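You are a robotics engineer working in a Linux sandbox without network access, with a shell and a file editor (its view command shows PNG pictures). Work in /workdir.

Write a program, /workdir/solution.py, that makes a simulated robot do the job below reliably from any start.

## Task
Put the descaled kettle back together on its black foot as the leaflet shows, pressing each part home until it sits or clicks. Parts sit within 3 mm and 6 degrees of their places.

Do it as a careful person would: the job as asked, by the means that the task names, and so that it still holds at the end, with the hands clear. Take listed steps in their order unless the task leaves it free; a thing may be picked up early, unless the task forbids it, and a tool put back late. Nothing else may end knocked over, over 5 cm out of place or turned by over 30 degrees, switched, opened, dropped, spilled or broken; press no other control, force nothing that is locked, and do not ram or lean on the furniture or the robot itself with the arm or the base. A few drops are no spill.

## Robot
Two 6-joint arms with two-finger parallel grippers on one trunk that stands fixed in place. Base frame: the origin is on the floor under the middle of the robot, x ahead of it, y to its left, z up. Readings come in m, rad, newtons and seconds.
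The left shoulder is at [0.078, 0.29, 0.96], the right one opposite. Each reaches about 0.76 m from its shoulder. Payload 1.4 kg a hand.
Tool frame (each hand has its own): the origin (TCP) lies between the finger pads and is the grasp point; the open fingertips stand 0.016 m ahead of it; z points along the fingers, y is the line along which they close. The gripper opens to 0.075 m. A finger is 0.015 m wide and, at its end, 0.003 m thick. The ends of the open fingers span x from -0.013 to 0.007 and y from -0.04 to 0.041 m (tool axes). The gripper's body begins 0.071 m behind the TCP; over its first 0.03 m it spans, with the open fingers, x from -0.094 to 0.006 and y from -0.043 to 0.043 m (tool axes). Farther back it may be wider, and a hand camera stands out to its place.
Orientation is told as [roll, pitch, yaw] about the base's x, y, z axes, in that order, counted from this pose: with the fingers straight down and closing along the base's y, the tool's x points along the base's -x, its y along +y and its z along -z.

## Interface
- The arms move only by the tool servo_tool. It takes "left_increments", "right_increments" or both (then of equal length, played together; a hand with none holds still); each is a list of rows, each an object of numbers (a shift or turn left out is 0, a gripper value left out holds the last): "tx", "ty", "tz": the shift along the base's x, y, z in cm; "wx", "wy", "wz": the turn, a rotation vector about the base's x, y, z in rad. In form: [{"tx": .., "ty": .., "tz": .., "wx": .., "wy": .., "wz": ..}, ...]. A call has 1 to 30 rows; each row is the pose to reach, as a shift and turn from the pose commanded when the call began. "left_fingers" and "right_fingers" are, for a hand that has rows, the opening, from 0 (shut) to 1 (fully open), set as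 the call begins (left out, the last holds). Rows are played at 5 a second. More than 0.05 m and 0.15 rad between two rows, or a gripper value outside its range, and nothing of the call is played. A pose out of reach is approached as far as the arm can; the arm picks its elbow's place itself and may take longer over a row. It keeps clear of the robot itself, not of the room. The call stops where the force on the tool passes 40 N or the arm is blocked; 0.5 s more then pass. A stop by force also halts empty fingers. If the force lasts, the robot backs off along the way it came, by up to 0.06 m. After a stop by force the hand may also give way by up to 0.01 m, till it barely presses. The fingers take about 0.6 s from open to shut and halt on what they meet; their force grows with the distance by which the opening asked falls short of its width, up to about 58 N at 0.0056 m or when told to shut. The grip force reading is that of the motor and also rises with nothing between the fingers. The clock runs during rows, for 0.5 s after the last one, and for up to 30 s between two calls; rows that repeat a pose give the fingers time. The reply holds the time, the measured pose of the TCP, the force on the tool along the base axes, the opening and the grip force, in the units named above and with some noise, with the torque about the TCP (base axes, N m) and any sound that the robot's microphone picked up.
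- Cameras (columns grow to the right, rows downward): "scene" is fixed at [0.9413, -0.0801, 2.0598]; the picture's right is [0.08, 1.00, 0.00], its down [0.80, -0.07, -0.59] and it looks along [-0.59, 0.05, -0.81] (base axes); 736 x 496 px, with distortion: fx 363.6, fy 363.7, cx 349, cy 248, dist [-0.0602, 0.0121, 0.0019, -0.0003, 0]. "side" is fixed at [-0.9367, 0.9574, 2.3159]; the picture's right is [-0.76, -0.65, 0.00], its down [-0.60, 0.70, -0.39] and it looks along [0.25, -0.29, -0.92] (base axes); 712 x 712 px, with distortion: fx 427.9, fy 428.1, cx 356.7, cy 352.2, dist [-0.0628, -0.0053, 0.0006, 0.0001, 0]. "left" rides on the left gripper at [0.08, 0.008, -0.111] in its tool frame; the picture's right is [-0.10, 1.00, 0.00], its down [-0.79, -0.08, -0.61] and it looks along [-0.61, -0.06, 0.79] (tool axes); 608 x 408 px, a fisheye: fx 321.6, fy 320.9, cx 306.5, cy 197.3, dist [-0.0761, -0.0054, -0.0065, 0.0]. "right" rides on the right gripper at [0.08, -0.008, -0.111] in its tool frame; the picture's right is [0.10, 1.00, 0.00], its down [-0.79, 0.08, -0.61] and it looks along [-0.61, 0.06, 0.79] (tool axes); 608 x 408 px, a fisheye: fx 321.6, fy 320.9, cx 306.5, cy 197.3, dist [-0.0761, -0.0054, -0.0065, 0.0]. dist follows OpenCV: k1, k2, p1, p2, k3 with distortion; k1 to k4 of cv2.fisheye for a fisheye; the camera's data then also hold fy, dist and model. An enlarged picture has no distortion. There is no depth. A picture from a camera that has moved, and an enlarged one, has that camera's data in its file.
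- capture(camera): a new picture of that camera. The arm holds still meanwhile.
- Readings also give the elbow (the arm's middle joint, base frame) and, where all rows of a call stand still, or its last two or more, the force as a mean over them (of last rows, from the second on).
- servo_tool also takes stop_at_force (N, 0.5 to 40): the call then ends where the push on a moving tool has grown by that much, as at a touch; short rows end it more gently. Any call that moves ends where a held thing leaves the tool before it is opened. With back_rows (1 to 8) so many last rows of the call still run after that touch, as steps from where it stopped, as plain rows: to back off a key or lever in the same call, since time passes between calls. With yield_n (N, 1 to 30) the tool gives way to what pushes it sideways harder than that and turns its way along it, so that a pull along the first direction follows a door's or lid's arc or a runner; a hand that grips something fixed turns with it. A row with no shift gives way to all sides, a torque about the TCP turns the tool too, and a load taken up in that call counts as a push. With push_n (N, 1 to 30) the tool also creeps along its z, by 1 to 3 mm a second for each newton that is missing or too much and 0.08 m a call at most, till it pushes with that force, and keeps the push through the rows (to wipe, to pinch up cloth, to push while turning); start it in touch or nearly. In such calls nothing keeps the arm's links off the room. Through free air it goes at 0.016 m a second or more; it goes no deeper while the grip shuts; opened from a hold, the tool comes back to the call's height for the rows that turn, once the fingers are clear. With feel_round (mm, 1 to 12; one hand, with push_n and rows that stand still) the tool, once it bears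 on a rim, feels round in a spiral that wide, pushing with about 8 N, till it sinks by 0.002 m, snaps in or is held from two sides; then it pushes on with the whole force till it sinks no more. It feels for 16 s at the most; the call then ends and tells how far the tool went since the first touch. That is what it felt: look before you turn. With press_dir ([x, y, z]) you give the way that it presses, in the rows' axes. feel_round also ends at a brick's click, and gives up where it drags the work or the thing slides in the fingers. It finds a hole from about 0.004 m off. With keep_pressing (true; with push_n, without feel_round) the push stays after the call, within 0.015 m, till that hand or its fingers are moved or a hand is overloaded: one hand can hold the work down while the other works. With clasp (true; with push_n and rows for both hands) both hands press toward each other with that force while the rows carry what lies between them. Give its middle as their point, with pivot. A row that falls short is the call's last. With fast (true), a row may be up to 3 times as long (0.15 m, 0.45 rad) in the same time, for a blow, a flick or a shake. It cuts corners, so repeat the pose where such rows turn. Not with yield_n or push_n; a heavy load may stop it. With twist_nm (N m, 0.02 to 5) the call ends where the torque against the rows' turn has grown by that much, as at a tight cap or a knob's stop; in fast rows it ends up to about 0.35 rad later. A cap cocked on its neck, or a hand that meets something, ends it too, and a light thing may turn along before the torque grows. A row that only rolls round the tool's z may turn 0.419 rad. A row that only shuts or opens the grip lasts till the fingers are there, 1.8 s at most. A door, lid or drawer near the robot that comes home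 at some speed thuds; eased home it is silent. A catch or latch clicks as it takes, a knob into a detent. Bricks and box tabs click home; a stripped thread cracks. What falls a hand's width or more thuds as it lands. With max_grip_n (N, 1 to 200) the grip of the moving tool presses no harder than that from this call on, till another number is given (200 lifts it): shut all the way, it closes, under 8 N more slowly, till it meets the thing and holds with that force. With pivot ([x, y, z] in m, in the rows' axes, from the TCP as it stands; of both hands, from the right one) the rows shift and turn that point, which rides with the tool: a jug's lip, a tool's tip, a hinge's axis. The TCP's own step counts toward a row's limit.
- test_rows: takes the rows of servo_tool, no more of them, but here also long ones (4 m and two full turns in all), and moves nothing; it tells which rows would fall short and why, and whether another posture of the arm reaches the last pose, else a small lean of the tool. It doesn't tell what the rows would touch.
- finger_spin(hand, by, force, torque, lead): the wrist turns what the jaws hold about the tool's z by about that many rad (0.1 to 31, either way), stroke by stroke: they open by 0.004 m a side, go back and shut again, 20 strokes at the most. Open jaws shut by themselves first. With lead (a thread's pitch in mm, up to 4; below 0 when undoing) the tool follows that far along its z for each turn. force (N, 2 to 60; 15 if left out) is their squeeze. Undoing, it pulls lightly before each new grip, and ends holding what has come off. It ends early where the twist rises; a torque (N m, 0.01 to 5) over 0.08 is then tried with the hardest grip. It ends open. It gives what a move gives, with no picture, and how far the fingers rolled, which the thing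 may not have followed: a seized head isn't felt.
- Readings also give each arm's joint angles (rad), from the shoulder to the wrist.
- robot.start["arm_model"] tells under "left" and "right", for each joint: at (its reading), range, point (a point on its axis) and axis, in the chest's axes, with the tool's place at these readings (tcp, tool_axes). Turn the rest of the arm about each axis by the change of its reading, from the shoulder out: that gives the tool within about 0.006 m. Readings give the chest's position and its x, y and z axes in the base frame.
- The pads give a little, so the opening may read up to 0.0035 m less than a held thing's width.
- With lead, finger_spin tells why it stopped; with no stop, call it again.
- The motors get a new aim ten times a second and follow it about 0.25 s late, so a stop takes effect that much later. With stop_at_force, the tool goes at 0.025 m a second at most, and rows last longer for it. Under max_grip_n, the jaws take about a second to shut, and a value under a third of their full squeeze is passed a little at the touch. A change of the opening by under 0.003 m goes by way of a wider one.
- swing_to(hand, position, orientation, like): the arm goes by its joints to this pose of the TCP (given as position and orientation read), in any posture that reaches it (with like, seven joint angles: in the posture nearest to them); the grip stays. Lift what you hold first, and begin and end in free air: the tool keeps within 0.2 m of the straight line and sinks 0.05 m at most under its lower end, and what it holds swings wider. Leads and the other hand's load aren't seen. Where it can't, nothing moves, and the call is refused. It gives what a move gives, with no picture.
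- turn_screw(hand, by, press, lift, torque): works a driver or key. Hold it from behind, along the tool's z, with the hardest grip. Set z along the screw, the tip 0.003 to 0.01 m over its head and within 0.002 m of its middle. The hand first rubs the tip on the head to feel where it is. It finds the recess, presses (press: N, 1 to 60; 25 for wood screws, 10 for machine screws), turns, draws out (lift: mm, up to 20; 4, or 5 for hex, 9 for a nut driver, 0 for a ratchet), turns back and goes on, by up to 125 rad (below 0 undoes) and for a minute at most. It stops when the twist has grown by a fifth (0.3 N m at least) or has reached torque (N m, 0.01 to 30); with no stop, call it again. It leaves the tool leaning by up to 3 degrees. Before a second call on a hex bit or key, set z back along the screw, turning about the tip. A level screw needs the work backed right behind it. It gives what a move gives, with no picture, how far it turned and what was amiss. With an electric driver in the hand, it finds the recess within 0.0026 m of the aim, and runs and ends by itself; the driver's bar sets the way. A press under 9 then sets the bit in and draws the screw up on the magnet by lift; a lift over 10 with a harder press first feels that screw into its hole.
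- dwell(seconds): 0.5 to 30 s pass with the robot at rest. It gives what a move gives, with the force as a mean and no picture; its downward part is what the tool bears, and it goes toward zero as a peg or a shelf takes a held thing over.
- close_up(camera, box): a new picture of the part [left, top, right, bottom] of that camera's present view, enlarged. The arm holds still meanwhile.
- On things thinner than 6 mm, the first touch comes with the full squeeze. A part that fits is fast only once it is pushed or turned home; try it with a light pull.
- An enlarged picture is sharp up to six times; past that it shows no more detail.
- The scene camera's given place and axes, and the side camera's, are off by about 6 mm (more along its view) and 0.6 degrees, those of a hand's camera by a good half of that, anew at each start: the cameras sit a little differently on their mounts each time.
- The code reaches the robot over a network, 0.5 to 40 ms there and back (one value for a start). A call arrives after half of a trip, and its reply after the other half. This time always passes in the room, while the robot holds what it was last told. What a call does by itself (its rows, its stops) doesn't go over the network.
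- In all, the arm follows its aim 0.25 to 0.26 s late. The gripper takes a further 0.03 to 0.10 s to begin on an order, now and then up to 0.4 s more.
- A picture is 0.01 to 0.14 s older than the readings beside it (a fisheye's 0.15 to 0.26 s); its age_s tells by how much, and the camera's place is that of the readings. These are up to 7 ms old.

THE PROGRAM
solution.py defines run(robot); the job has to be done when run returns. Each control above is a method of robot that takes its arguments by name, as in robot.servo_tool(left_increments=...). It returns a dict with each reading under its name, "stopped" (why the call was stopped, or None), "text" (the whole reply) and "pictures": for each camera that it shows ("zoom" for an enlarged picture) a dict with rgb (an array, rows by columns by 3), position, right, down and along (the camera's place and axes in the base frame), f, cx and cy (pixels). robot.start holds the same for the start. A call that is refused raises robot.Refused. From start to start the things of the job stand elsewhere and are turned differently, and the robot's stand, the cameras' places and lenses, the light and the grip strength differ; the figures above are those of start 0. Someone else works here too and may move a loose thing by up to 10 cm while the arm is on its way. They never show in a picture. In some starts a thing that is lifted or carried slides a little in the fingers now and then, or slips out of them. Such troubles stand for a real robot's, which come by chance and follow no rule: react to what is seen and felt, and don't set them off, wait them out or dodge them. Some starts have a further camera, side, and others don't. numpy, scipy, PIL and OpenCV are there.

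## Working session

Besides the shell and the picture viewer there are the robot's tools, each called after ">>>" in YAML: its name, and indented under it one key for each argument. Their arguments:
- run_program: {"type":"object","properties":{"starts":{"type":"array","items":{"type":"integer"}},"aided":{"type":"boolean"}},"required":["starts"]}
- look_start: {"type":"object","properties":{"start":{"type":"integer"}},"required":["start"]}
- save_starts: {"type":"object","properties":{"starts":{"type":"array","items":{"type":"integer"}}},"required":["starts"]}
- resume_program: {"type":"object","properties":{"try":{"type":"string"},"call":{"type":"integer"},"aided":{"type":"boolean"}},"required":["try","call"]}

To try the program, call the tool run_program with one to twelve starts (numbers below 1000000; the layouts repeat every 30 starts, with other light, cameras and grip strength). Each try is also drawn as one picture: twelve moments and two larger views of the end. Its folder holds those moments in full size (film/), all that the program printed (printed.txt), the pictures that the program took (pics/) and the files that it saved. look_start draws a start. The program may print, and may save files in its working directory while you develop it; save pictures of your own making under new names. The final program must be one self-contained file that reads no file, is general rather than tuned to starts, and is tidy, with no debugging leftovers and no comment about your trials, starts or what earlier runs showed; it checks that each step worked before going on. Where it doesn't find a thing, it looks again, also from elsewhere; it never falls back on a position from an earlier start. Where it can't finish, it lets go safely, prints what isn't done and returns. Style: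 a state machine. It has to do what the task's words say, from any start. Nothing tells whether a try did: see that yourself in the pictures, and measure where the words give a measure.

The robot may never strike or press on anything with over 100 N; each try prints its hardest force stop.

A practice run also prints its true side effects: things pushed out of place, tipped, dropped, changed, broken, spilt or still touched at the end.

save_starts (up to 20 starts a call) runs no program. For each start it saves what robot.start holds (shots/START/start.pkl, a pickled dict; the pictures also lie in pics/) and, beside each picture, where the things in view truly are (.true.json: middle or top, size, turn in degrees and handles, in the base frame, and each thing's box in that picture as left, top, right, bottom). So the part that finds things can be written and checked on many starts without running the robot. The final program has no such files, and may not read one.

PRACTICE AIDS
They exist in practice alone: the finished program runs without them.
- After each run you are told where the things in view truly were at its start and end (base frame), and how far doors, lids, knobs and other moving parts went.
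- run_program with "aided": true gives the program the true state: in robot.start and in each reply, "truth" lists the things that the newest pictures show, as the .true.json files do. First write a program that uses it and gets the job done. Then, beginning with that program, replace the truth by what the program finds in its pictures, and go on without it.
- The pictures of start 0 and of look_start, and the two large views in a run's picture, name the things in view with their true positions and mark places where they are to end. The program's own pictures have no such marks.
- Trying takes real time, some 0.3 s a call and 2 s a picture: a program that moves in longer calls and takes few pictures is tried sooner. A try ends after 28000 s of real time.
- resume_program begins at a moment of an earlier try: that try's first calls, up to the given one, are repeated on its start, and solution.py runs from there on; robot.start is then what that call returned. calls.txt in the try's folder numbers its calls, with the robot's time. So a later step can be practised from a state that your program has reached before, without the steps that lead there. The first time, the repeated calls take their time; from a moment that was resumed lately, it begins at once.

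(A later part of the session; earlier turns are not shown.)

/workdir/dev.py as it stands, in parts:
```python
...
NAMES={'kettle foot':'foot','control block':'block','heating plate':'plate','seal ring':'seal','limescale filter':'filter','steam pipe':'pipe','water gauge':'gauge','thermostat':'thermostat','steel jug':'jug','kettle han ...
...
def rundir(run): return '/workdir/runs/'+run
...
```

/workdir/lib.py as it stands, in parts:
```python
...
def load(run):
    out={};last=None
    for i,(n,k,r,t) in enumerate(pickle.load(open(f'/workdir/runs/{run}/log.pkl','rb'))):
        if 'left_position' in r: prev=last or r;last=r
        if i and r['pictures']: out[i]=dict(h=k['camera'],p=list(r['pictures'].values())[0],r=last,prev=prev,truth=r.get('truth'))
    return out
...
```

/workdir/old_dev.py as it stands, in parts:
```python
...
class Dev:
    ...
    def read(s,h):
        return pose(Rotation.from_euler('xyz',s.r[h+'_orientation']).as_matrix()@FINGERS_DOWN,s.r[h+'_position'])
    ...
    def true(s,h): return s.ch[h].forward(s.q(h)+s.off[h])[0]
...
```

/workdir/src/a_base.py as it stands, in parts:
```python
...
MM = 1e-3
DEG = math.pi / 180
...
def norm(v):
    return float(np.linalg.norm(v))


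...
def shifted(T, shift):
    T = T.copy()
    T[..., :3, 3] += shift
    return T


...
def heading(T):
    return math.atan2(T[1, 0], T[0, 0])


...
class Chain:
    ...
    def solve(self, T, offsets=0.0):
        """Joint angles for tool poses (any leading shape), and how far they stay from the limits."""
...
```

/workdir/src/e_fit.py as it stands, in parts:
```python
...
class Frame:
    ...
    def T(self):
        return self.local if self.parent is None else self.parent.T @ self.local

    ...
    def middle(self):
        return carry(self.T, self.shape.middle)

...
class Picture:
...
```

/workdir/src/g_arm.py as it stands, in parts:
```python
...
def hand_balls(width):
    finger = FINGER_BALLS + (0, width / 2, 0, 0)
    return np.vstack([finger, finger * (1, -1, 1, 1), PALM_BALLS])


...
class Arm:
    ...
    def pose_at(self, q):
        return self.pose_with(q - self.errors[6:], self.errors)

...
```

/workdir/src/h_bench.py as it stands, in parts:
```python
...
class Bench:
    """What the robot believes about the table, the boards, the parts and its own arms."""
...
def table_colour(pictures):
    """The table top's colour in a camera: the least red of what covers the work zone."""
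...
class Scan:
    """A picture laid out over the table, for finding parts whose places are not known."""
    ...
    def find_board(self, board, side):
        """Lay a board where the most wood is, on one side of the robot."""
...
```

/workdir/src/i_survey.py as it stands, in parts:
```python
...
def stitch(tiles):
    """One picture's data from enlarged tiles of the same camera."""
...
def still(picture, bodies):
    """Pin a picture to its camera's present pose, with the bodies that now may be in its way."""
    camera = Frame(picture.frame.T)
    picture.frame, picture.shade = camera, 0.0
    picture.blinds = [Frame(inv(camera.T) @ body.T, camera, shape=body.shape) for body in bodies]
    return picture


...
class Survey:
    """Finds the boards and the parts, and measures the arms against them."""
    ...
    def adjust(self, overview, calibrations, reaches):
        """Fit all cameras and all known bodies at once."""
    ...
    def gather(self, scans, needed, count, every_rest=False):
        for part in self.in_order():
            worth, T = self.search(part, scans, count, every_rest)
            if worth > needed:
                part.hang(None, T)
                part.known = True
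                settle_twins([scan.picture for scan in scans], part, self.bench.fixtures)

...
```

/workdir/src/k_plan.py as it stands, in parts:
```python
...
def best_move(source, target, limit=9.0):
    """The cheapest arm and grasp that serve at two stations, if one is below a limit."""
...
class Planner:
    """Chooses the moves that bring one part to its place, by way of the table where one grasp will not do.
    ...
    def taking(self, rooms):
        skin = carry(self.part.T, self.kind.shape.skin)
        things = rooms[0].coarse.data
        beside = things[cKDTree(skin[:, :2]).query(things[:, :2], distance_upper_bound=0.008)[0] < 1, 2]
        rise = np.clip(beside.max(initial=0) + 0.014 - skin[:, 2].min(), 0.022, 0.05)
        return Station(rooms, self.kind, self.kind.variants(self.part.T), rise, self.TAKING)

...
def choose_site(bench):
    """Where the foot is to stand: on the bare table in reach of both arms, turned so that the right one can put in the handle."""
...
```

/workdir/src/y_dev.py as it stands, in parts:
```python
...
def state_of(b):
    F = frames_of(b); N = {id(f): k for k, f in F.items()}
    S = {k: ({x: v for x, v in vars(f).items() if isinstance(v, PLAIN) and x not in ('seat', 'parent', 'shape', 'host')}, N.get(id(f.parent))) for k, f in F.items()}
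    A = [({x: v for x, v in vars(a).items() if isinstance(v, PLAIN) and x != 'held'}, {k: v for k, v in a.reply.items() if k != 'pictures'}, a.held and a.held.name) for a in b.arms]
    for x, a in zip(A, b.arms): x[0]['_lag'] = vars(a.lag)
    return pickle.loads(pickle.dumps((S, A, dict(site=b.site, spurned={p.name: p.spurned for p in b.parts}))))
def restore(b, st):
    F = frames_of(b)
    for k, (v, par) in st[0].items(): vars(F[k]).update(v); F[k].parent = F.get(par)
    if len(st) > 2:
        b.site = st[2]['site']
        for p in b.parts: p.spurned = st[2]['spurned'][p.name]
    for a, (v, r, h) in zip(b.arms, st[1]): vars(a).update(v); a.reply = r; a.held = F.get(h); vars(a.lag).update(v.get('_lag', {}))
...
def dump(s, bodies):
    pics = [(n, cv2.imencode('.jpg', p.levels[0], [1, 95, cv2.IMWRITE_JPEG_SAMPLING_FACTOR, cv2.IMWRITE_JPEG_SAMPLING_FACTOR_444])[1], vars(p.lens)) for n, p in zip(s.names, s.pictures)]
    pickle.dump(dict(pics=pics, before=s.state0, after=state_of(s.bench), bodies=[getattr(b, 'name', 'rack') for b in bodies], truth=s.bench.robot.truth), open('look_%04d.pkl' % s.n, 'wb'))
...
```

View /tmp/a.png

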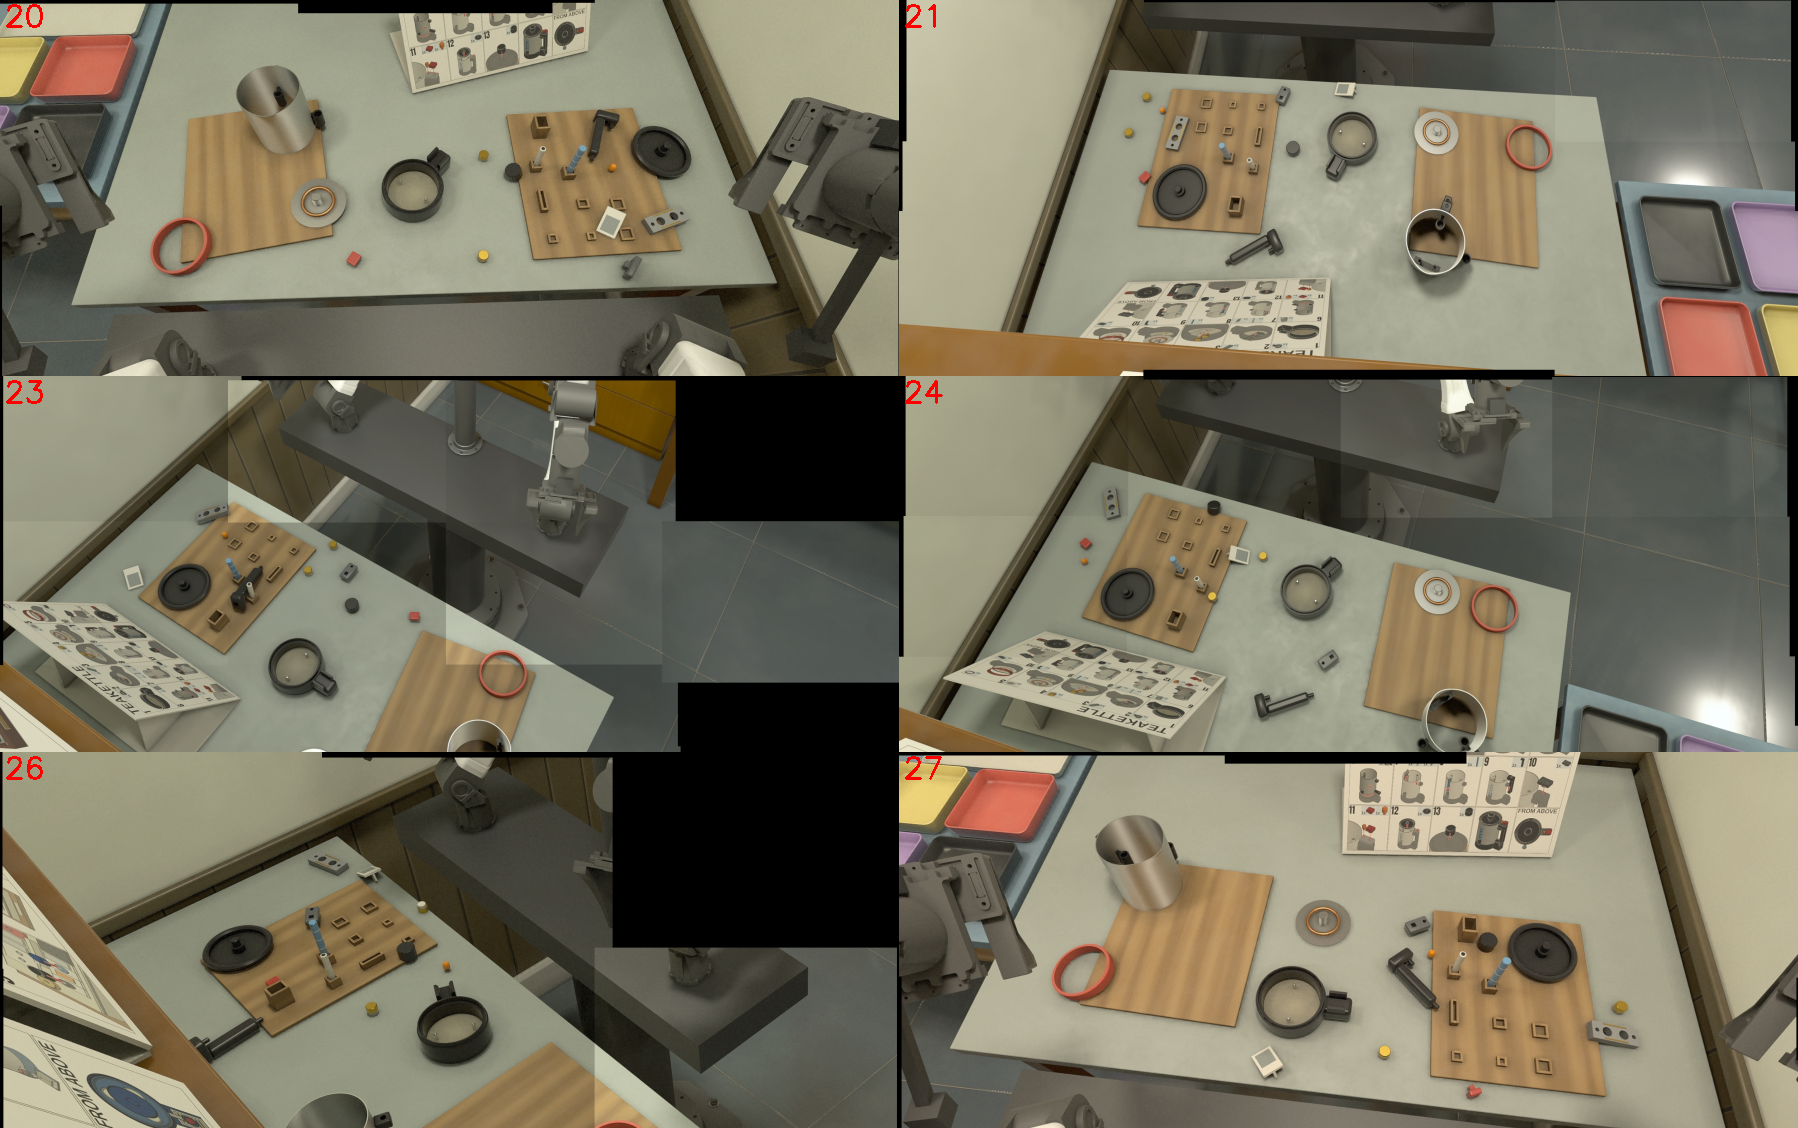

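```bash
cd /workdir && cat > ov.py <<'E'
exec(open('/workdir/dev.py').read())
from PIL import Image
def overview_of(s,b,sv,run='037'):
    tiles=[]
    for f in sorted(glob.glob(rundir('%s_start%d'%(run,s))+'/pics/0[01]*_zoom.json')):
        d=json.load(open(f));d['rgb']=np.array(Image.open(f[:-4]+'png').convert('RGB'));tiles.append(d)
    pic=Picture(stitch(tiles),sv.scene,np.ones(3));pic.white=table_colour([pic]);return still(pic,[])
def blank(s):
    class R: start=pickle.load(open(f'/workdir/shots/{s}/start.pkl','rb'))
    b=Bench(R);b.P={p.name:p for p in b.parts}
    for a in b.arms: a.q=a.parked;a.flange.local=a.pose_at(a.q)
    return b
def ob(s):
    b=blank(s);restore(b,pickle.load(open(f'/workdir/shots/{s}/ov.pkl','rb')));return b
if __name__=='__main__' and len(sys.argv)>1 and sys.argv[0].endswith('ov.py'):
  for s in map(int,sys.argv[1:]):
    t=time.time();b=blank(s);sv=Survey(b);ov=overview_of(s,b,sv);scan=Scan(b,ov)
    for board,side in zip(b.boards,(-1,1)): scan.find_board(board,side)
    sv.adjust(ov,[],(5,3,2));sv.gather([Scan(b,ov)],sv.SURE,6);sv.gather([Scan(b,ov)],.35,4,True)
    tr=json.load(open(f'/workdir/shots/{s}/pics/000_scene.true.json'));tr=tr if isinstance(tr,list) else tr['things']
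    A=[];B=[]
    for x in tr:
        c=[p for p in b.known if p.kind.name==NAMES.get(x['name'])]
        if c and 'middle' in x:
            p=min(c,key=lambda p:norm(p.middle-x['middle']))
            if norm(p.middle-x['middle'])<.04: A.append(p.middle[:2]);B.append(x['middle'][:2])
    d=np.median(np.array(B)-A,0)
    for f in b.fixtures: f.local=shifted(f.local,np.r_[d,0])
    pickle.dump(state_of(b),open(f'/workdir/shots/{s}/ov.pkl','wb'))
    print(s,'%.0fs'%(time.time()-t),d/MM,len(A),'unknown',[p.name for p in b.parts if not p.known],'rack',b.rack.T[:2,3]/MM,heading(b.rack.T)/DEG,flush=True)
E
(python3 ov.py 20 21 23 > /tmp/p0.txt 2>&1 & python3 ov.py 24 26 27 > /tmp/p1.txt 2>&1; wait); cat /tmp/p0.txt /tmp/p1.txt
```

```text
numpy/_core/fromnumeric.py:3860: RuntimeWarning: Mean of empty slice.
  return _methods._mean(a, axis=axis, dtype=dtype,
numpy/_core/_methods.py:144: RuntimeWarning: invalid value encountered in scalar divide
  ret = ret.dtype.type(ret / rcount)
Traceback (most recent call last):
  File "/workdir/ov.py", line 28, in <module>
    for f in b.fixtures: f.local=shifted(f.local,np.r_[d,0])
                                 ~~~~~~~^^^^^^^^^^^^^^^^^^^^
  File "/workdir/src/a_base.py", line 96, in shifted
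    T[..., :3, 3] += shift
ValueError: operands could not be broadcast together with shapes (3,) (2,) (3,) 
numpy/_core/fromnumeric.py:3860: RuntimeWarning: Mean of empty slice.
  return _methods._mean(a, axis=axis, dtype=dtype,
numpy/_core/_methods.py:144: RuntimeWarning: invalid value encountered in scalar divide
  ret = ret.dtype.type(ret / rcount)
Traceback (most recent call last):
  File "/workdir/ov.py", line 28, in <module>
    for f in b.fixtures: f.local=shifted(f.local,np.r_[d,0])
                                 ~~~~~~~^^^^^^^^^^^^^^^^^^^^
  File "/workdir/src/a_base.py", line 96, in shifted
    T[..., :3, 3] += shift
ValueError: operands could not be broadcast together with shapes (3,) (2,) (3,) 
```

```bash
cd /workdir && sed -n 125,330p src/h_bench.py; grep -n "class Chain" -A62 src/a_base.py; python3 -c "
import pickle
s=pickle.load(open('shots/20/start.pkl','rb'))
print(s['arm_model']['right'])"
```

```text
    def ground(self, points, rim=0.0):
        """Height of the table, or of a board grown by a rim, under some points."""
        height = np.full(points.shape[:-1], TABLE_TOP)
        for board in self.boards:
            own = np.abs(carry(inv(board.T), points)[..., :2]) - np.array(BOARD[:2]) * MM
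            height[own.max(-1) < rim] = TABLE_TOP + BOARD[2] * MM
        return height

    def lift_of(self, shape, T):
        """How far a body floats over what is under it."""
        points = carry(T, shape.skin)
        return float((points[:, 2] - self.ground(points, -1.5 * MM)).min())

    def rest_of(self, kind, T, degrees):
        """The pose in which a part lies still on a level top, if one is that near to T."""
        ups = np.array([(rest @ spin)[2, :3] for rest in kind.rests for spin in kind.spins])
        up = ups[np.argmax(ups @ T[2, :3])]
        if kind.turns == Kind.ROUND:
            up = np.r_[unit(T[2, :2]) * norm(up[:2]), up[2]]
        if up @ T[2, :3] < math.cos(degrees * DEG):
            return None
        T = turned(T, swing(T[:3, :3] @ up, EZ), carry(T, kind.shape.middle))
        T = shifted(T, -EZ * self.lift_of(kind.shape, T))
        points = carry(T, kind.shape.skin)
        return T if points[:, 2].min() < self.ground(points.mean(0), 3 * MM) + MM else None


def share_seen(body, eye, screens):
    points = carry(body.T, body.shape.skin[body.shape.skin_from(carry(inv(body.T), eye), 150)])
    hidden = [screen.shape.hides(carry(inv(screen.T), eye), carry(inv(screen.T), points)) for screen in screens
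              if screen is not body and norm(screen.middle - body.middle) < 0.2 + screen.shape.radius]
    return 1 - np.any(hidden, axis=0).mean() if len(points) else 0.0


def colour_score(picture, body, screens):
    """How well a body's visible skin has its colours, and the share of it that is in view."""
    T, shape = body.T, body.shape
    index = shape.skin_from(carry(inv(T), picture.eye), 500)
    points = carry(T, shape.skin[index])
    seen = picture.open_to(points, [s for s in screens if s is not body])
    if seen.sum() < 3:
        return 0.0, 0.0
    colours = picture.sample(picture.pixels(points[seen])) / picture.white
    return float(likeness(colours, shape.skin_paint[index[seen]], picture.shade).mean()), float(seen.mean())


def verdict(pictures, body, screens):
    """From 0 to 1, how well pictures bear out a body's edges and colours."""
    total, weight, best_seen = 0.0, 1e-9, 0.0
    for picture in pictures:
        if picture.faces(body):
            colour, seen = colour_score(picture, body, screens)
            length, found = Match(picture, body, screens, MM, 3).support()
            total += found * min(1.0, 0.15 + 0.25 * picture.shade + colour)
            weight, best_seen = weight + length, max(best_seen, seen)
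    return total / weight * min(1.0, 0.4 + best_seen)


def settle_twins(pictures, part, screens):
    """Turn a part to a pose that looks much the same, if the details speak for that one."""
    screens = [screen for screen in screens if screen is not part]
    pictures = [picture for picture in pictures if picture.faces(part)]

    def promise(T):
        body, total = Frame(T, shape=part.shape), 0.0
        for picture in pictures:
            edges = picture.edges(part.middle, 3 * MM)
            agreement = edges.agreement(*outline_of(picture, [body], screens, 2 * edges.stride), np.zeros((1, 3)))[0]
            total += agreement * colour_score(picture, body, screens)[0]
        return total

    def evidence(body):
        matches, _ = fit(pictures, [body], screens, [body], (max(2, 0.06 * part.shape.radius / MM), 2, 1, 1), spacing=3)
        return sum(found - 0.3 * length for length, found in map(Match.support, matches)) * (1 + 0.05 * body.T[2, 2])

    if part.kind.twins:
        poses = [part.T] + sorted(part.T @ part.kind.twins, key=promise)[-3:]
        bodies = [Frame(T, None, doubt(1, (1.5, 1.5, 3)), part.shape) for T in poses]
        best = max(bodies, key=evidence)
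        if norm(gap(best.T, part.T)[1]) > 5 * DEG:
            part.hang(part.parent, best.T)


def at_height(picture, pixels, z):
    rays = picture.rays(pixels)
    return picture.eye + rays * (z - picture.eye[2]) / np.minimum(rays[..., 2:], -0.05)


def table_colour(pictures):
    """The table top's colour in a camera: the least red of what covers the work zone."""
    grid = np.array(list(itertools.product(np.arange(0.33, 0.63, 0.01), np.arange(-0.5, 0.5, 0.01), [TABLE_TOP])))
    pixels = [picture.pixels(grid) for picture in pictures]
    colours = np.vstack([picture.sample(at, 1)[picture.holds(at)] for picture, at in zip(pictures, pixels)])
    colours = colours[colours.sum(1) > np.percentile(colours.sum(1), 35)]
    return np.median(colours[np.argsort(colours[:, 0] / colours[:, 1])[:len(colours) // 2]], axis=0)


class Scan:
    """A picture laid out over the table, for finding parts whose places are not known."""

    STEP = 2 * MM
    HEIGHT = TABLE_TOP + 0.018

    def __init__(self, bench, picture):
        self.bench, self.picture = bench, picture
        self.shadows = {}
        x, y = np.meshgrid(*(np.arange(*span, self.STEP) for span in ZONE), indexing="ij")
        grid = np.stack([x, y, np.full_like(x, self.HEIGHT)], -1)
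        pixels = picture.pixels(grid)
        inside = picture.holds(pixels) & (np.linalg.norm(grid - picture.eye, axis=-1) < picture.lens.focal[0] / 650)
        window = (ndimage.find_objects(inside.astype(int)) or [np.s_[:3, :3]])[0]
        self.grid, self.inside = grid[window].astype(np.float32), inside[window]
        level = int(np.clip(math.log2(picture.scale(self.grid.mean((0, 1))) * self.STEP), 0, 4))
        self.colours = picture.sample(pixels[window], level) / picture.white
        self.covered = 1 - 0.95 * bareness(self.colours)
        logs, block = np.log(self.colours + 0.15), np.ones((3, 3), np.uint8)
        contrast = (cv2.dilate(logs, block) - cv2.erode(logs, block)).max(2)
        self.contrast = contrast ** 2 / (contrast ** 2 + 0.22 ** 2)

    def _shadow(self, body):
        """The cells that a known body accounts for."""
        T, shadow = self.shadows.get(id(body), (None, None))
        if T is None or np.abs(T - body.T).max() > 2e-3:
            eye, grid = self.picture.eye, self.grid[::2, ::2].reshape(-1, 3).astype(float)
            depth = TABLE_TOP + (BOARD[2] + 1) * MM if body in self.bench.boards else TABLE_TOP - 5 * MM
            points = carry(inv(body.T), eye + (grid - eye) * (depth - eye[2]) / (self.HEIGHT - eye[2]))
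            shadow = body.shape.hides(carry(inv(body.T), eye), points)
            if body in self.bench.boards:
                shadow |= np.abs((np.abs(points[:, :2]) / MM - BOARD[:2]).max(1)) < 3
            self.shadows[id(body)] = body.T, shadow
        return shadow

    def hunches(self, kind, count):
        """Places with a kind's colours and with edges that nothing known explains, likeliest first."""
        taken = np.any([self._shadow(body) for body in self.bench.fixtures + self.picture.blinds], axis=0)
        taken = taken.reshape(self.inside[::2, ::2].shape).repeat(2, 0).repeat(2, 1)[:len(self.grid), :self.grid.shape[1]]
        free = self.inside & ~ndimage.binary_dilation(taken) & self.bench.in_zone(self.grid)
        heat = likeness(self.colours, PAINT_NAMES.index(kind.paint)) * free
        if kind.paint == "copper":
            radii = np.hypot(*np.mgrid[-24:25, -24:25]) * self.STEP / MM
            steel = likeness(self.colours, PAINT_NAMES.index("steel")) * free
            rings = [(heat * self.contrast, abs(radii - 29) < 3), (steel, abs(radii - 41) < 6), (steel, radii < 22)]
            heat = np.prod([cv2.filter2D(layer.astype(np.float32), -1, ring / ring.sum()) for layer, ring in rings], axis=0)
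        else:
            heat *= self.covered * (0.1 + cv2.dilate(self.contrast * free, np.ones((3, 3))))
            heat = cv2.GaussianBlur(heat.astype(np.float32), (0, 0), 0.4 * kind.shape.radius / self.STEP)
        peaks = (heat == ndimage.maximum_filter(heat, int(1.4 * kind.shape.radius / self.STEP) | 1)) & (heat > 0.012)
        return self.grid[peaks][np.argsort(-heat[peaks])[:count]].astype(float)

    def examine(self, kind, point, rests):
        """The best pose of a kind near a point, and its verdict."""
        picture, shape, bench = self.picture, kind.shape, self.bench
        scale, edges = picture.scale(point), picture.edges(point, shape.radius / 12)
        guesses = []
        for rest in rests:
            point = at_height(picture, picture.pixels(point), bench.ground(point) + carry(rest, shape.middle)[2])
            for yaw in kind.yaws(rest, 15):
                T = upright(*point[:2], bench.ground(point), yaw) @ rest
                body = Frame(T, shape=shape)
                outline = outline_of(picture, [body], None, 2 * edges.stride)
                shift, worth = edges.slide(*outline, (shape.radius + 4 * MM) * scale)
                pixel, middle = picture.pixels(body.middle) + shift, body.middle
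                rise = bench.ground(at_height(picture, pixel, middle[2])) - bench.ground(point)
                body.local = shifted(T, at_height(picture, pixel, middle[2] + rise) - middle)
                guesses.append((worth * (0.3 + 0.7 * colour_score(picture, body, [])[0]), body.T))
        guesses.sort(key=lambda guess: -guess[0])
        results = [(0.0, None)]
        for worth, T in guesses[:4]:
            if worth > max(0.12, 0.8 * guesses[0][0]):
                results.append(self._polish(kind, T))
        return max(results, key=lambda result: result[0])

    def _polish(self, kind, T):
        bench, reach = self.bench, max(2.5, 0.14 * kind.shape.radius / MM)
        uneven = np.ptp(bench.ground(carry(T, kind.shape.skin), 3 * MM) + bench.ground(carry(T, kind.shape.skin), -3 * MM)) > 0
        tilt = 12 if uneven else 3
        pivot = Frame(pose(None, carry(T, kind.shape.middle)), None, doubt((8, 8, 3 if uneven else 1), (tilt, tilt, 12)))
        body = Frame(inv(pivot.T) @ T, pivot, shape=kind.shape)
        fit([self.picture], [body], bench.known, [pivot], (reach, 0.7 * reach, 0.4 * reach, 1.5, 1), spacing=3)
        return verdict([self.picture], body, bench.fixtures), body.T

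    def find(self, kind, rests, count):
        """Verdicts and poses of what looks like a kind, best first."""
        results = []
        for point in self.hunches(kind, count):
            results.append(self.examine(kind, point, rests))
            if results[-1][0] > 0.72:
                break
        return sorted([result for result in results if result[0] > 0.25], key=lambda result: -result[0])

    def find_board(self, board, side):
        """Lay a board where the most wood is, on one side of the robot."""
        wood = np.where(self.inside, likeness(self.colours, PAINT_NAMES.index("wood")) - 0.3, 0).astype(np.float32)
        heat = cv2.blur(wood, tuple(round(2 * size * MM / self.STEP) for size in BOARD[1::-1]), borderType=cv2.BORDER_CONSTANT)
        x, y, _ = self.grid.reshape(-1, 3)[np.where(self.grid[..., 1] * side > 0, heat, -1).argmax()]
        board.local, board.covariance = upright(x, y, TABLE_TOP), doubt((20, 20, 0.05), (0.02, 0.02, 4))
        matches, _ = fit([self.picture], [board], [], [board], (28, 20, 12, 8, 5, 3, 1.5))
        return score(matches)
143:class Chain:
144-    """One arm: a yaw joint, three parallel pitch joints and a two-joint wrist."""
145-
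146-    MOVING = [0, 1, 3, 4, 5, 6]
147-    MASSES = (0, 1.3, 1.0, 0.45, 0.4, 0.65)
148-    SQUARE = np.array([0, 0, 1, 1, 1, 0]) * math.pi / 2
149-
150-    def __init__(self, model, chest):
151-        self.limits = np.array(model["range"], float)[self.MOVING]
152-        self.points = np.array(model["point"], float)[self.MOVING] + chest
153-        self.axes = unit(np.array(model["axis"], float)[self.MOVING])
154-        self.zero = np.array(model["at"], float)[self.MOVING]
155-        self.tool = pose(rot(rotvec(np.array(model["tool_axes"], float).T)), np.array(model["tcp"]) + chest)
156-        self.tool, self.points, axes = self.forward(self.SQUARE)
157-        self.tool[:3, :3] = FINGERS_DOWN
158-        self.axes, self.zero = np.round(axes), self.SQUARE
159-        self.signs = self.axes.sum(1)
160-        self.wrist = np.array([self.points[5, 0], self.points[5, 1], self.points[4, 2]])
161-
162-    def forward(self, q):
163-        """Pose of the tool, and a point on and the direction of each joint's axis (q of any leading shape)."""
164-        angles = (q - self.zero)[..., None, None]
165-        K = skew(self.axes)
166-        steps = np.tile(np.eye(4), angles.shape)
167-        steps[..., :3, :3] += np.sin(angles) * K + (1 - np.cos(angles)) * (K @ K)
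168-        steps[..., :3, 3] = self.points - (steps[..., :3, :3] @ self.points[..., None])[..., 0]
169-        for joint in range(1, 6):
170-            steps[..., joint, :, :] = steps[..., joint - 1, :, :] @ steps[..., joint, :, :]
171-        points = (steps[..., :3, :3] @ self.points[..., None])[..., 0] + steps[..., :3, 3]
172-        return steps[..., 5, :, :] @ self.tool, points, (steps[..., :3, :3] @ self.axes[..., None])[..., 0]
173-
174-    def jacobian(self, q, point):
175-        """How a point of the tool shifts and the tool turns with each joint."""
176-        T, points, axes = self.forward(q)
177-        return np.vstack([np.cross(axes, carry(T, point) - points).T, axes.T])
178-
179-    def sag_torques(self, q):
180-        """About what the arm's own weight puts on each joint, in N m."""
181-        T, points, axes = self.forward(q)
182-        centres = np.array([points[0], (points[1] + points[2]) / 2, (points[2] + points[3]) / 2,
183-                            (points[3] + points[4]) / 2, points[5], carry(T, (-0.04, 0, -0.09))])
184-        moments = np.cross(centres - points[:, None], -9.81 * np.outer(self.MASSES, EZ))
185-        return np.triu((moments * axes[:, None]).sum(2)).sum(1)
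186-
187-    def solve(self, T, offsets=0.0):
188-        """Joint angles for tool poses (any leading shape), and how far they stay from the limits."""
189-        R = T[..., :3, :3]
190-        wrist = T[..., :3, 3] + R @ carry(inv(self.tool), self.wrist) - self.points[0]
191-        yaw = np.arctan2(wrist[..., 1], wrist[..., 0])
192-        c, s = np.cos(yaw)[..., None], np.sin(yaw)[..., None]
193-        out, side, up = c * R[..., 0, :] + s * R[..., 1, :], c * R[..., 1, :] - s * R[..., 0, :], R[..., 2, :]
194-        lean = np.arcsin(np.clip(side[..., 2], -1, 1))
195-        pitch = np.arctan2(-out[..., 2], -up[..., 2])
196-        roll = np.arctan2(-side[..., 0], side[..., 1])
197-        drop = self.points[3, 2] - self.wrist[2]
198-        shoulder, upper, fore = np.diff(self.points[:4], axis=0)[:, [0, 2]]
199-        r = np.hypot(wrist[..., 0], wrist[..., 1]) + drop * np.sin(pitch) - shoulder[0]
200-        h = wrist[..., 2] + drop * np.cos(pitch) - shoulder[1]
201-        a, b = norm(upper), norm(fore)
202-        cosine = (r * r + h * h - a * a - b * b) / (2 * a * b)
203-        bend = np.arccos(np.clip(cosine, -1, 1))
204-        first = np.arctan2(r, h) - np.arctan2(b * np.sin(bend), a + b * np.cos(bend))
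205-        second = bend - math.atan2(*fore)
{'at': [0.4845, 0.17698, 0.0, 1.59628, 1.36572, 1.5612, 0.48206], 'range': [[-2.58309, 3.01942], [-1.53589, 2.05949], [0.0, 0.0], [0.03491, 3.05433], [-1.53589, 1.53589], [0.03491, 3.10669], [-2.05949, 2.05949]], 'point': [[0.06, -0.3, -0.0409], [0.0777, -0.2907, 0.0], [0.0777, -0.2907, 0.0], [0.1188, -0.269, 0.2599], [0.3418, -0.1516, 0.2694], [0.377, -0.1331, 0.1955], [0.342, -0.1512, 0.1601]], 'axis': [[0.0, 0.0, 1.0], [-0.4658, 0.8849, 0.0], [0.0, 0.0, 0.0], [-0.4658, 0.8849, 0.0], [-0.4658, 0.8849, 0.0], [-0.8849, -0.4658, -0.0028], [-0.002, 0.0098, -1.0]], 'slides': [False, False, False, False, False, False, False], 'tcp': [0.2977, -0.15, 0.0292], 'tool_axes': [[-1.0, -0.0025, 0.002], [-0.0025, 1.0, 0.0098], [-0.002, 0.0098, -1.0]]}
```

```bash
cd /workdir && grep -n "^class\|^def \|^[A-Z_]* =" src/f_parts.py; sed -n '/^Grasp/,/^def make_kinds/p' src/f_parts.py; sed -n '/^def make_kinds/,$p' src/f_parts.py
```

```text
6:def foot_shape():
17:def block_shape():
26:def thermostat_shape():
30:def plate_shape():
37:def seal_shape():
41:def jug_shape():
60:def pipe_shape():
64:def filter_shape():
71:def gauge_shape():
75:def handle_shape():
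82:def peg_corners(x, y, height):
86:def switch_shape():
91:def cap_shape():
95:def lens_shape():
99:def lid_shape():
105:def knob_shape():
110:BOARD = (160, 135, 8)
111:HOLDERS = {"cap": (-125, 95, 8.5, 8.5, 7), "lens": (-125, 25, 7.7, 7.7, 7), "near thermostat": (-125, -40, 12, 12, 7),
116:def board_shape(holders=()):
130:class Kind:
228:def make_kinds():
287:LEAFLET = [
307:FINGER = np.array([(16, -6.4, 0, 3), (-11.4, -30.4, 0.4, 7.8), (-48.6, -63.8, 2.1, 23.3)])
308:FINGER_FRONT = 6
311:def finger_shape(side):
320:def palm_shape():
Grasp = namedtuple("Grasp", "tool point width penalty")


class Kind:
    """What is known of a sort of part.

    turns: how many turns about its z look alike; entry: mm from first touch to its seat;
    pinches: where it can be held; spots: where it can be pressed; drops: mm above its seat
    at which it may be let go to slide home; paint: the colour that gives it away; twins: turns
    (degrees) after which only details tell it from what it was; askew: the tilt (degrees) that it goes in with;
    catch: about what push (N) makes it click, if it does.
    """

    ROUND = 24
    PADS = (((0, 11), 0.5), ((-1, 7), 0.1), ((-2, 2), 0.0), ((-6, 7), 0.8), ((2.5, 12), 1.1), ((-3.5, 12), 1.0),
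            ((0, 13.7), 1.6), ((4.2, 13.7), 2.4))

    def __init__(self, shape, paint, turns, entry, pinches, spots, drops=(0, 2, 4), steepest=180, pads=PADS, usual=np.s_[:1],
                 weight=0.2, approach=0, reversible=False, twins=(), askew=1.2, catch=0):
        self.shape, self.paint, self.turns, self.entry, self.askew, self.catch = shape, paint, turns, entry * MM, askew, catch
        self.weight, self.centre, self.approach = weight, shape.skin.mean(0), max(approach, entry + 12) * MM
        self.inside = max(0.7 * entry, entry - 4) * MM
        self.spots, self.drops = np.array(spots, float) * MM, np.array(drops) * MM
        self.spins = np.array([upright(yaw=2 * math.pi * k / turns) for k in range(turns)])
        self.flips = [np.eye(4)] + [turned(np.eye(4), EX * math.pi, shape.middle)] * reversible
        self.twins = [turned(np.eye(4), np.multiply(twin, DEG), shape.middle * EZ) for twin in twins]
        self._take_grasps([grasp for pinch in pinches for grasp in self._grasps(pinch, steepest, pads)])
        self.tree, self.girth = cKDTree(shape.skin), np.median(np.ptp(shape.skin, axis=0)) / 2
        self.rests = self._rests()
        self.name, self.usual_rests = None, self.rests[usual]
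        angles = [self._tipping_angle(rest) / DEG for rest in self.rests]
        self.steady_rests = [(rest, (20 / angle) ** 2) for rest, angle in zip(self.rests, angles)
                             if angle > (8.5 if np.abs(rest[2, :3]).max() > 0.99 else 13.5)]

    def _grasps(self, pinch, steepest, pads):
        for side in (1, -1)[:1 if self.turns > 1 and not any(pinch.point[:2]) and not pinch.axis[2] else 2]:
            for lean in (np.add.outer((-180, -90, 0, 90), (10, 20, 27, 33, 38, 45, 52, 57, 63, 70, 80, 90))).ravel():
                y = side * pinch.axis
                z = rot(y * lean * DEG) @ (EX if pinch.axis[2] else -EZ)
                R = np.array([np.cross(y, z), y, z]).T
                for (across, ahead), penalty in pads if abs(lean) <= steepest else ():
                    point = np.multiply(pinch.point, MM)
                    yield Grasp(pose(R, point - R @ (across, 0, ahead) * MM), point, pinch.width * MM, pinch.penalty + penalty)

    def yaws(self, rest, step):
        """The headings, some degrees apart, in which a rest looks different."""
        return np.arange(0, 360 / (self.turns if abs(rest[2, 2]) > 0.99 else 1), step) * DEG

    def variants(self, T):
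        """The poses that look like T; a round part's first one has its x level."""
        if self.turns == self.ROUND and abs(T[2, 2]) < 0.999:
            T = T @ upright(yaw=math.atan2(-T[2, 0], T[2, 1]))
        return np.concatenate([T @ flip @ self.spins for flip in self.flips])

    def nearest(self, T, other):
        """T, turned about its z so that it looks the same and is nearest to another pose."""
        R = T[:3, :3].T @ other[:3, :3]
        yaw, pitch = math.atan2(R[1, 0] - R[0, 1], R[0, 0] + R[1, 1]), 2 * math.pi / self.turns
        return T @ upright(yaw=yaw if self.turns == self.ROUND else round(yaw / pitch) * pitch)

    def _take_grasps(self, grasps):
        self.grasps = grasps
        self.tools, _, self.widths, self.penalties = map(np.array, zip(*grasps))

    def with_holds(self, spurned, present):
        """The same kind, with the present grasp if there is one, and wary of grasps like some that have failed."""
        kind = copy.copy(self)
        kind._take_grasps(self.grasps + [present] * bool(present))
        unlike = np.linalg.norm((kind.tools - np.reshape(spurned, (-1, 1, 4, 4))) * (1, 1, 1, 150), axis=(2, 3))
        kind.wariness = 0.4 * np.exp(-unlike ** 2).sum(0)
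        kind.penalties += kind.wariness
        return kind

    def tipping_into(self, rest):
        """Poses with a side of the part level, from which it tips into a rest by itself."""
        for side in (EX, EY, -EX, -EY) if self.turns < self.ROUND else [unit(rest[2, :3] * (1, 1, 0))]:
            if 0.8 < rest[2, :3] @ side < 0.95:
                T = turned(rest, swing(rest[:3, :3] @ side, EZ), carry(rest, self.centre))
                yield shifted(T, -EZ * carry(T, self.shape.skin)[:, 2].min())

    def _tipping_angle(self, rest):
        points = carry(rest, np.vstack([self.shape.skin, self.shape.core])) - carry(rest, self.centre)
        depth = -points[:, 2].min()
        base = points[points[:, 2] < 0.6 * MM - depth] @ spokes(np.arange(16) * math.pi / 8).T
        return math.atan2(base.max(0).min(), depth)

    def _rests(self):
        """The ways it can lie on a level top at z = 0, standing first and then the steadiest."""
        shape = self.shape
        points = np.vstack([shape.skin, shape.core + shape.facing * shape.rounding[:, None]])
        planes = ConvexHull(points - self.centre).equations
        planes = planes[np.argsort(-planes[:, 3])]
        downs = []
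        for down, height in zip(planes[:, :3], -planes[:, 3]):
            if all((self.spins[:, :3, :3] @ other @ down).max() < 0.95 for other in downs):
                if (planes[:, :3] @ down * height + planes[:, 3]).max() < 1e-6:
                    downs.append(down)
        rotations = [rot(swing(down, -EZ)) for down in sorted(downs, key=lambda down: down[2] > -0.99)]
        return [pose(R, -np.r_[(R @ shape.middle)[:2], (points @ R[2]).min()]) for R in rotations]


def make_kinds():
def make_kinds():
    def circle(radius, z):
        return spokes((np.arange(6) + 0.5) * math.pi / 3) * radius + EZ * z

    round_, headings = Kind.ROUND, np.outer(range(12, 350, 6), EZ)
    deep = [((-6, 2), 0.0)]
    firm = [((-2, 2), 0.0), ((-1, 6), 0.0), ((-1, 8), 0.2), ((0, 9.5), 0.7), ((-5, 8), 0.8), ((0, 11), 1.6)]
    kinds = {
        "foot": Kind(foot_shape(), "black", 1, 0,
                     [Pinch(out * 52.7 + EZ * 31, out, 9.5) for out in spokes(np.arange(45, 330, 15) * DEG)],
                     [], steepest=50, pads=(((-1, 9), 0.0),), weight=1.2, twins=headings),
        "block": Kind(block_shape(), "grey", 2, 14,
                      [Pinch((0, y, z), EX, 30, y / 24) for y in (0, 12, 24) for z in (10, 4)] + [Pinch((5, 0, 7), EZ, 14, 1)],
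                      [(0, 0, 14)], twins=[180 * EX]),
        "thermostat": Kind(thermostat_shape(), "yellow", round_, 8,
                           [Pinch((0, 0, 15.5), EX, 19), Pinch((0, 0, 12.5), EX, 19, 0.3), Pinch((0, 0, 4), EX, 15, 0.5)],
                           [(0, 0, 18)], pads=Kind.PADS[:6], catch=7),
        "plate": Kind(plate_shape(), "copper", round_, 10, [Pinch((0, 0, 18), EX, 18)], [(0, 0, 26)], steepest=60, weight=1.2),
        "seal": Kind(seal_shape(), "red", round_, 7, [Pinch((49, 0, 14), EX, 5)], circle(49, 18), steepest=50,
                     reversible=True),
        "jug": Kind(jug_shape(), "steel", 1, 11,
                    [Pinch(out * 56.2 + EZ * 116, out, 4) for out in spokes(np.r_[45:136:15, -135:-44:15] * DEG)],
                    circle(56.2, 125), steepest=50, pads=deep, weight=2, approach=31, twins=headings, askew=0.8, catch=8),
        "pipe": Kind(pipe_shape(), "cream", round_, 26,
                     [Pinch((0, 0, 65), EX, 11), Pinch((0, 0, 50), EX, 11, 0.5), Pinch((0, 0, 35), EX, 11, 0.5)],
                     [(0, 0, 70)], drops=(0, 8, 15), approach=91, reversible=True),
        "filter": Kind(filter_shape(), "cream", 1, 36,
                       [Pinch((0, 0, 45), EY, 34), Pinch((0, 0, 25), EY, 34, 0.5), Pinch((11, 0, 45), EY, 4, 0.5),
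                        Pinch((0, 10, 25), EZ, 50, 1), Pinch((0, -10, 25), EZ, 50, 1),
                        Pinch((0, 12, 15), EX, 4, 1), Pinch((0, -12, 15), EX, 4, 1)], [(3, 0, 50)], drops=(0, 12, 22),
                       usual=np.s_[2:5], approach=73),
        "gauge": Kind(gauge_shape(), "blue", round_, 26,
                      [Pinch((0, 0, 88), EX, 13), Pinch((0, 0, 70), EX, 13, 0.5), Pinch((0, 0, 50), EX, 13, 0.5)],
                      [(0, 0, 96)], reversible=True),
        "handle": Kind(handle_shape(), "black", 1, 11,
                       [Pinch((0, 0, z), axis, width, 0.3) for z in (35, 55, 75) for axis, width in ((EX, 18), (EY, 24))]
                       + [Pinch((-12, 0, 110), EY, 28), Pinch((-12, 0, 110), EX, 46, 0.3)], [(-22, 0, 119)],
                       pads=firm, usual=np.s_[:2], weight=0.6, askew=0.5, catch=4),
        "switch": Kind(switch_shape(), "slate", 1, 9,
                       [Pinch((0, 0, 16.5), EY, 24), Pinch((0, 0, 16.5), EX, 42, 0.4), Pinch((0, 0, 12), EY, 24, 0.3),
                        Pinch((0, 0, 12), EX, 42, 0.5), Pinch((0, 0, 4), EX, 12, 0.5), Pinch((0, 0, 4), EY, 10, 0.5)],
                       [(-2, 0, 21)], twins=[180 * EZ], catch=4),
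        "cap": Kind(cap_shape(), "red", 2, 8,
                    [Pinch((0, 0, 14.3), EY, 19), Pinch((0, 0, 14.3), EX, 22), Pinch((0, 0, 10), EY, 19, 0.3),
                     Pinch((0, 0, 10), EX, 22, 0.3), Pinch((0, 0, 2), EY, 8, 0.5), Pinch((0, 0, 2), EX, 8, 0.5)],
                    [(0, 0, 17)], twins=[90 * EZ], catch=7),
        "lens": Kind(lens_shape(), "orange", round_, 8, [Pinch((0, 0, 14.3), EX, 12), Pinch((0, 0, 10), EX, 12, 0.3)],
                     [(0, 0, 19)], catch=4),
        "lid": Kind(lid_shape(), "black", round_, 8, [Pinch((0, 0, 26), EX, 14), Pinch((0, 0, 11), EX, 22, 0.3)],
                    circle(35, 4), steepest=60, weight=0.6, catch=8),
        "knob": Kind(knob_shape(), "black", round_, 14, [Pinch((0, 0, 13), EX, 32), Pinch((0, 0, 6), EX, 32, 0.3)],
                     [(0, 0, 21)], twins=[180 * EX], catch=5),
    }
    for name, kind in kinds.items():
        kind.name = name
    return kinds


# The leaflet's steps: part, its kind, the part that it sits on, and where on that one (mm).
LEAFLET = [
    ("foot", "foot", None, None),
    ("control block", "block", "foot", (0, 0, 11.7)),
    ("first thermostat", "thermostat", "control block", (0, 14, 6)),
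    ("second thermostat", "thermostat", "control block", (0, -14, 6)),
    ("heating plate", "plate", "foot", (0, 0, 37)),
    ("seal ring", "seal", "foot", (0, 0, 39.8)),
    ("jug", "jug", "foot", (0, 0, 36.6)),
    ("steam pipe", "pipe", "jug", (38, 0, 44)),
    ("limescale filter", "filter", "jug", (-44, 0, 62)),
    ("water gauge", "gauge", "jug", (0, -70, 18)),
    ("handle", "handle", "jug", (95, 0, 4)),
    ("switch block", "switch", "handle", (-10, 0, 110)),
    ("rocker cap", "cap", "switch block", (9, 0, 13)),
    ("pilot lens", "lens", "switch block", (-13, 0, 13)),
    ("lid", "lid", "jug", (0, 0, 117.2)),
    ("knob", "knob", "lid", (0, 0, 16)),
]

# Cross-sections of a finger in the tool frame: z, its back (x), and its inner and outer face (y from the jaw).
FINGER = np.array([(16, -6.4, 0, 3), (-11.4, -30.4, 0.4, 7.8), (-48.6, -63.8, 2.1, 23.3)])
FINGER_FRONT = 6


def finger_shape(side):
    sections = [[(x, side * y, min(z, 15.4)) for x in (FINGER_FRONT - 0.6, back + 0.6) for y in (inner + 0.6, outer - 0.6)]
                for z, back, inner, outer in FINGER]
    shape = Shape(1.2).hull("black", sections[0] + sections[1], 0.6).hull("black", sections[1] + sections[2], 0.6)
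    shape.step = 6
    shape.box("black", (-90, FINGER_FRONT), (side * 2.1, side * 24), (-68, -50))
    return shape.keep_edges(lambda p, t: (p[:, 2] > 15) | ((np.abs(t[:, 2]) > 0.3) & (p[:, 2] > -48) & (p[:, 0] > -45))).finish()


def palm_shape():
    shape = Shape(4).box("black", (-88, -1), (-43, 43), (-86, -68)).rod("black", 28.5, -230, -86, (-44, 0))
    shape.box("black", (-90, -75), (-43, 43), (-68, -50))
    return shape.keep_edges(lambda p, t: (np.abs(t[:, 2]) > 0.3) & (np.abs(p[:, 2] + 128) < 13)).finish()
```

```bash
cd /workdir && head -c 400 shots/20/pics/000_scene.true.json | tr -d '\n '; echo; grep -n "def truth" -A5 tools.py; sed -n 205,210p src/a_base.py
```

```text
{"time_s":0.0,"things":[{"name":"kettlefoot","centre":[0.415,-0.007,0.765],"size":[0.158,0.115,0.05],"yaw":-41.0,"tilt":0,"foot_top_z":[0.74,0.79],"box":[311,202,371,268]},{"name":"controlblock","centre":[0.327,-0.454,0.755],"size":[0.03,0.078,0.014],"yaw":-161.0,"tilt":0,"foot_top_z":[0.748,0.762],"box":[533,253,574,279]},{"name":"heatingplate",
2:def truth(s):
3-    out={}
4-    best=[]
5-    for f in glob.glob(f'shots/{s}/pics/*.true.json'):
6-        for t in json.load(open(f))['things']:
7-            k=(t['name'],tuple(t['centre']))
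        second = bend - math.atan2(*fore)
        q = self.zero + self.signs * np.stack([yaw, first, second, pitch - first - second, lean, roll], -1) - offsets
        margin = np.minimum(q - self.limits[:, 0], self.limits[:, 1] - q).min(-1)
        return q, np.minimum(margin, 0.7 * (bend - 0.35) - np.maximum(cosine - 1, 0))
```

```bash
cd /workdir && sed -i "s/'middle'/'centre'/g" ov.py && (python3 ov.py 20 21 23 > /tmp/p0.txt 2>&1 & python3 ov.py 24 26 27 > /tmp/p1.txt 2>&1; wait); cat /tmp/p0.txt /tmp/p1.txt; cat > /tmp/d.py <<'E'
exec(open('/workdir/ov.py').read())
for s,name in ((20,'switch block'),(21,'handle'),(23,'heating plate'),(24,'handle'),(26,'thermostat'),(27,'rocker cap')):
    b=ob(s);p=b.P[name] if name!='thermostat' else min([q for q in b.parts if q.kind.name==name],key=lambda q:q.middle[0])
    if not p.known: print(s,'unknown');continue
    b.site=choose_site(b);P=Planner(b,p);src=P.source
    print('--',s,name,p.middle/MM,'up',p.T[2,:3],'finite',np.isfinite(src.costs).sum((1,2)))
    tools=src.poses[:,None]@P.kind.tools[None];ok=np.isfinite(src.cramp)&(src.cramp<2.49)
    for a,room in zip(b.arms,P.now):
        q,m=a.solve(tools[ok]);i=np.argsort(-m)[:1];print(a.name,'best margins',m[i],q[i],'n>0',(m>0).sum())
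    m=best_move(src,src,30);print('move',mv(m))
    if not m:
        src=P.taking(P.now);idx=np.argsort(src.costs.ravel())[:200:25]
        for k in idx:
            side,row,col=np.unravel_index(k,src.costs.shape)
            if np.isfinite(src.costs[side,row,col]):
                g=P.kind.grasps[col];T=src.poses[row]@g.tool;room=P.now[side];q,mm=room.arm.solve(T)
                print('  ',side,T[:3,2],'%.2f'%mm,why(room,q,hand_balls(g.width+.006)))
a=b.arms[1];print(a.chain.points,a.chain.tool[:3,3],a.chain.limits)
E
python3 /tmp/d.py
```

```text
20 8s [-1.48 -3.71] 15 unknown [] rack [ 426.83 -333.4 ] 2.1780367103319884
21 7s [3.88 4.48] 16 unknown [] rack [ 462.46 -215.02] 0.3996217483919682
23 8s [0.46 6.87] 15 unknown [] rack [ 512.99 -315.85] -0.028170495722732048
24 11s [ 2.87 10.37] 15 unknown [] rack [ 513.1  -265.45] 0.2849938943422952
26 8s [-4.86 15.99] 16 unknown [] rack [ 413.12 -314.98] -0.08209961324817348
27 6s [-1.4  -2.26] 14 unknown [] rack [ 413.4  -265.49] 0.5469271725558579
-- 20 switch block [ 383.36 -611.03  762.14] up [ 0.96 -0.01 -0.29] finite [  0 418]
left best margins [-2.26] [[ 1.34  1.79  0.24 -0.35  1.91 -1.26]] n>0 0
right best margins [0.84] [[-0.95  0.73  1.79  0.32  0.93 -1.09]] n>0 497
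move NONE
   1 [ 0.17  0.05 -0.98] 0.59 gap -56.3 apart 50.0 (own 148/148 other 34/34) slab 70.0
   1 [ 0.17  0.05 -0.98] 0.54 gap -51.5 apart 50.0 (own 148/148 other 34/34) slab 85.9
   1 [ 0.05  0.02 -1.  ] 0.46 gap -45.5 apart 50.0 (own 148/148 other 34/34) slab 79.1
   1 [ 0.35  0.09 -0.93] 0.69 gap -64.1 apart 50.0 (own 148/148 other 34/34) slab 56.8
   1 [ 0.46  0.12 -0.88] 0.75 gap -70.4 apart 50.0 (own 148/148 other 34/34) slab 45.5
   1 [-0.12 -0.02 -0.99] 0.34 gap -39.6 apart 50.0 (own 148/148 other 34/34) slab 73.1
   1 [ 0.56  0.14 -0.82] 0.79 gap -72.7 apart 50.0 (own 148/148 other 34/34) slab 47.9
   1 [ 0.62  0.16 -0.77] 0.83 gap -78.7 apart 50.0 (own 148/148 other 34/34) slab 36.0
-- 21 handle [663.94 -83.66 755.15] up [-0.37  0.93 -0.01] finite [0 0]
left best margins [-0.58] [[0.6  1.58 0.24 0.84 1.76 2.64]] n>0 0
right best margins [0.04] [[ 0.47  1.35  0.64  0.75  1.71 -1.67]] n>0 4
move NONE
-- 23 heating plate [773.69 146.57 754.38] up [-0.   -0.01  1.  ] finite [0 0]
left best margins [-0.3] [[0.22 1.61 0.24 0.29 1.6  0.03]] n>0 0
right best margins [-1.07] [[0.55 1.65 0.24 0.47 1.53 3.09]] n>0 0
move NONE
-- 24 handle [716.65 103.17 762.71] up [-1.    0.04  0.06] finite [0 0]
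left best margins [-0.26] [[ 0.16  1.58  0.24  0.63  1.03 -0.6 ]] n>0 0
right best margins [-2.34] [[0.59 1.53 0.24 1.31 2.3  1.52]] n>0 0
move NONE
-- 26 thermostat [ 216.84 -286.5   748.93] up [-0.   -0.01 -1.  ] finite [ 97 809]
left best margins [0.66] [[ 1.31  0.99  1.53 -0.3   1.57 -0.  ]] n>0 111
right best margins [0.81] [[ 0.28  0.64  2.23  0.73  1.69 -0.22]] n>0 1019
move r1.2[20/7 20/7]
-- 27 rocker cap [315.69 450.91 755.36] up [ 0.06 -0.84  0.54] finite [240   0]
left best margins [1.01] [[-0.57  0.59  2.03  0.53  1.51 -0.01]] n>0 281
right best margins [-1.25] [[ 1.39  1.63  0.24  0.75  2.13 -2.49]] n>0 0
move NONE
   0 [ 0.03 -0.05 -1.  ] 0.99 gap -2.1 apart 50.0 (own 148/148 other 34/34) slab 33.7
   0 [ 0.12  0.   -0.99] 0.93 gap -1.8 apart 50.0 (own 148/148 other 34/34) slab 32.8
   0 [-0.04 -0.1  -0.99] 0.84 gap -1.4 apart 50.0 (own 148/148 other 34/34) slab 54.6
   0 [-0.15 -0.16 -0.98] 0.72 gap -2.6 apart 50.0 (own 148/148 other 34/34) slab 60.3
   0 [ 0.36  0.16 -0.92] 0.59 gap -1.4 apart 50.0 (own 148/148 other 34/34) slab 7.3
   0 [-0.25 -0.22 -0.94] 0.51 gap -1.8 apart 50.0 (own 148/148 other 34/34) slab 86.1
   0 [ 0.49  0.24 -0.84] 0.41 gap -1.6 apart 50.0 (own 148/148 other 34/34) slab -0.8
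   0 [ 0.03 -0.05 -1.  ] 0.99 gap -5.8 apart 50.0 (own 148/148 other 34/34) slab 34.8
[[ 0.06 -0.3   0.92]
 [ 0.08 -0.3   0.96]
 [ 0.08 -0.3   1.22]
 [ 0.32 -0.3   1.28]
 [ 0.36 -0.3   1.21]
 [ 0.32 -0.3   1.17]] [ 0.28 -0.3   1.04] [[-2.58  3.02]
 [-1.54  2.06]
 [ 0.03  3.05]
 [-1.54  1.54]
 [ 0.03  3.11]
 [-2.06  2.06]]
```

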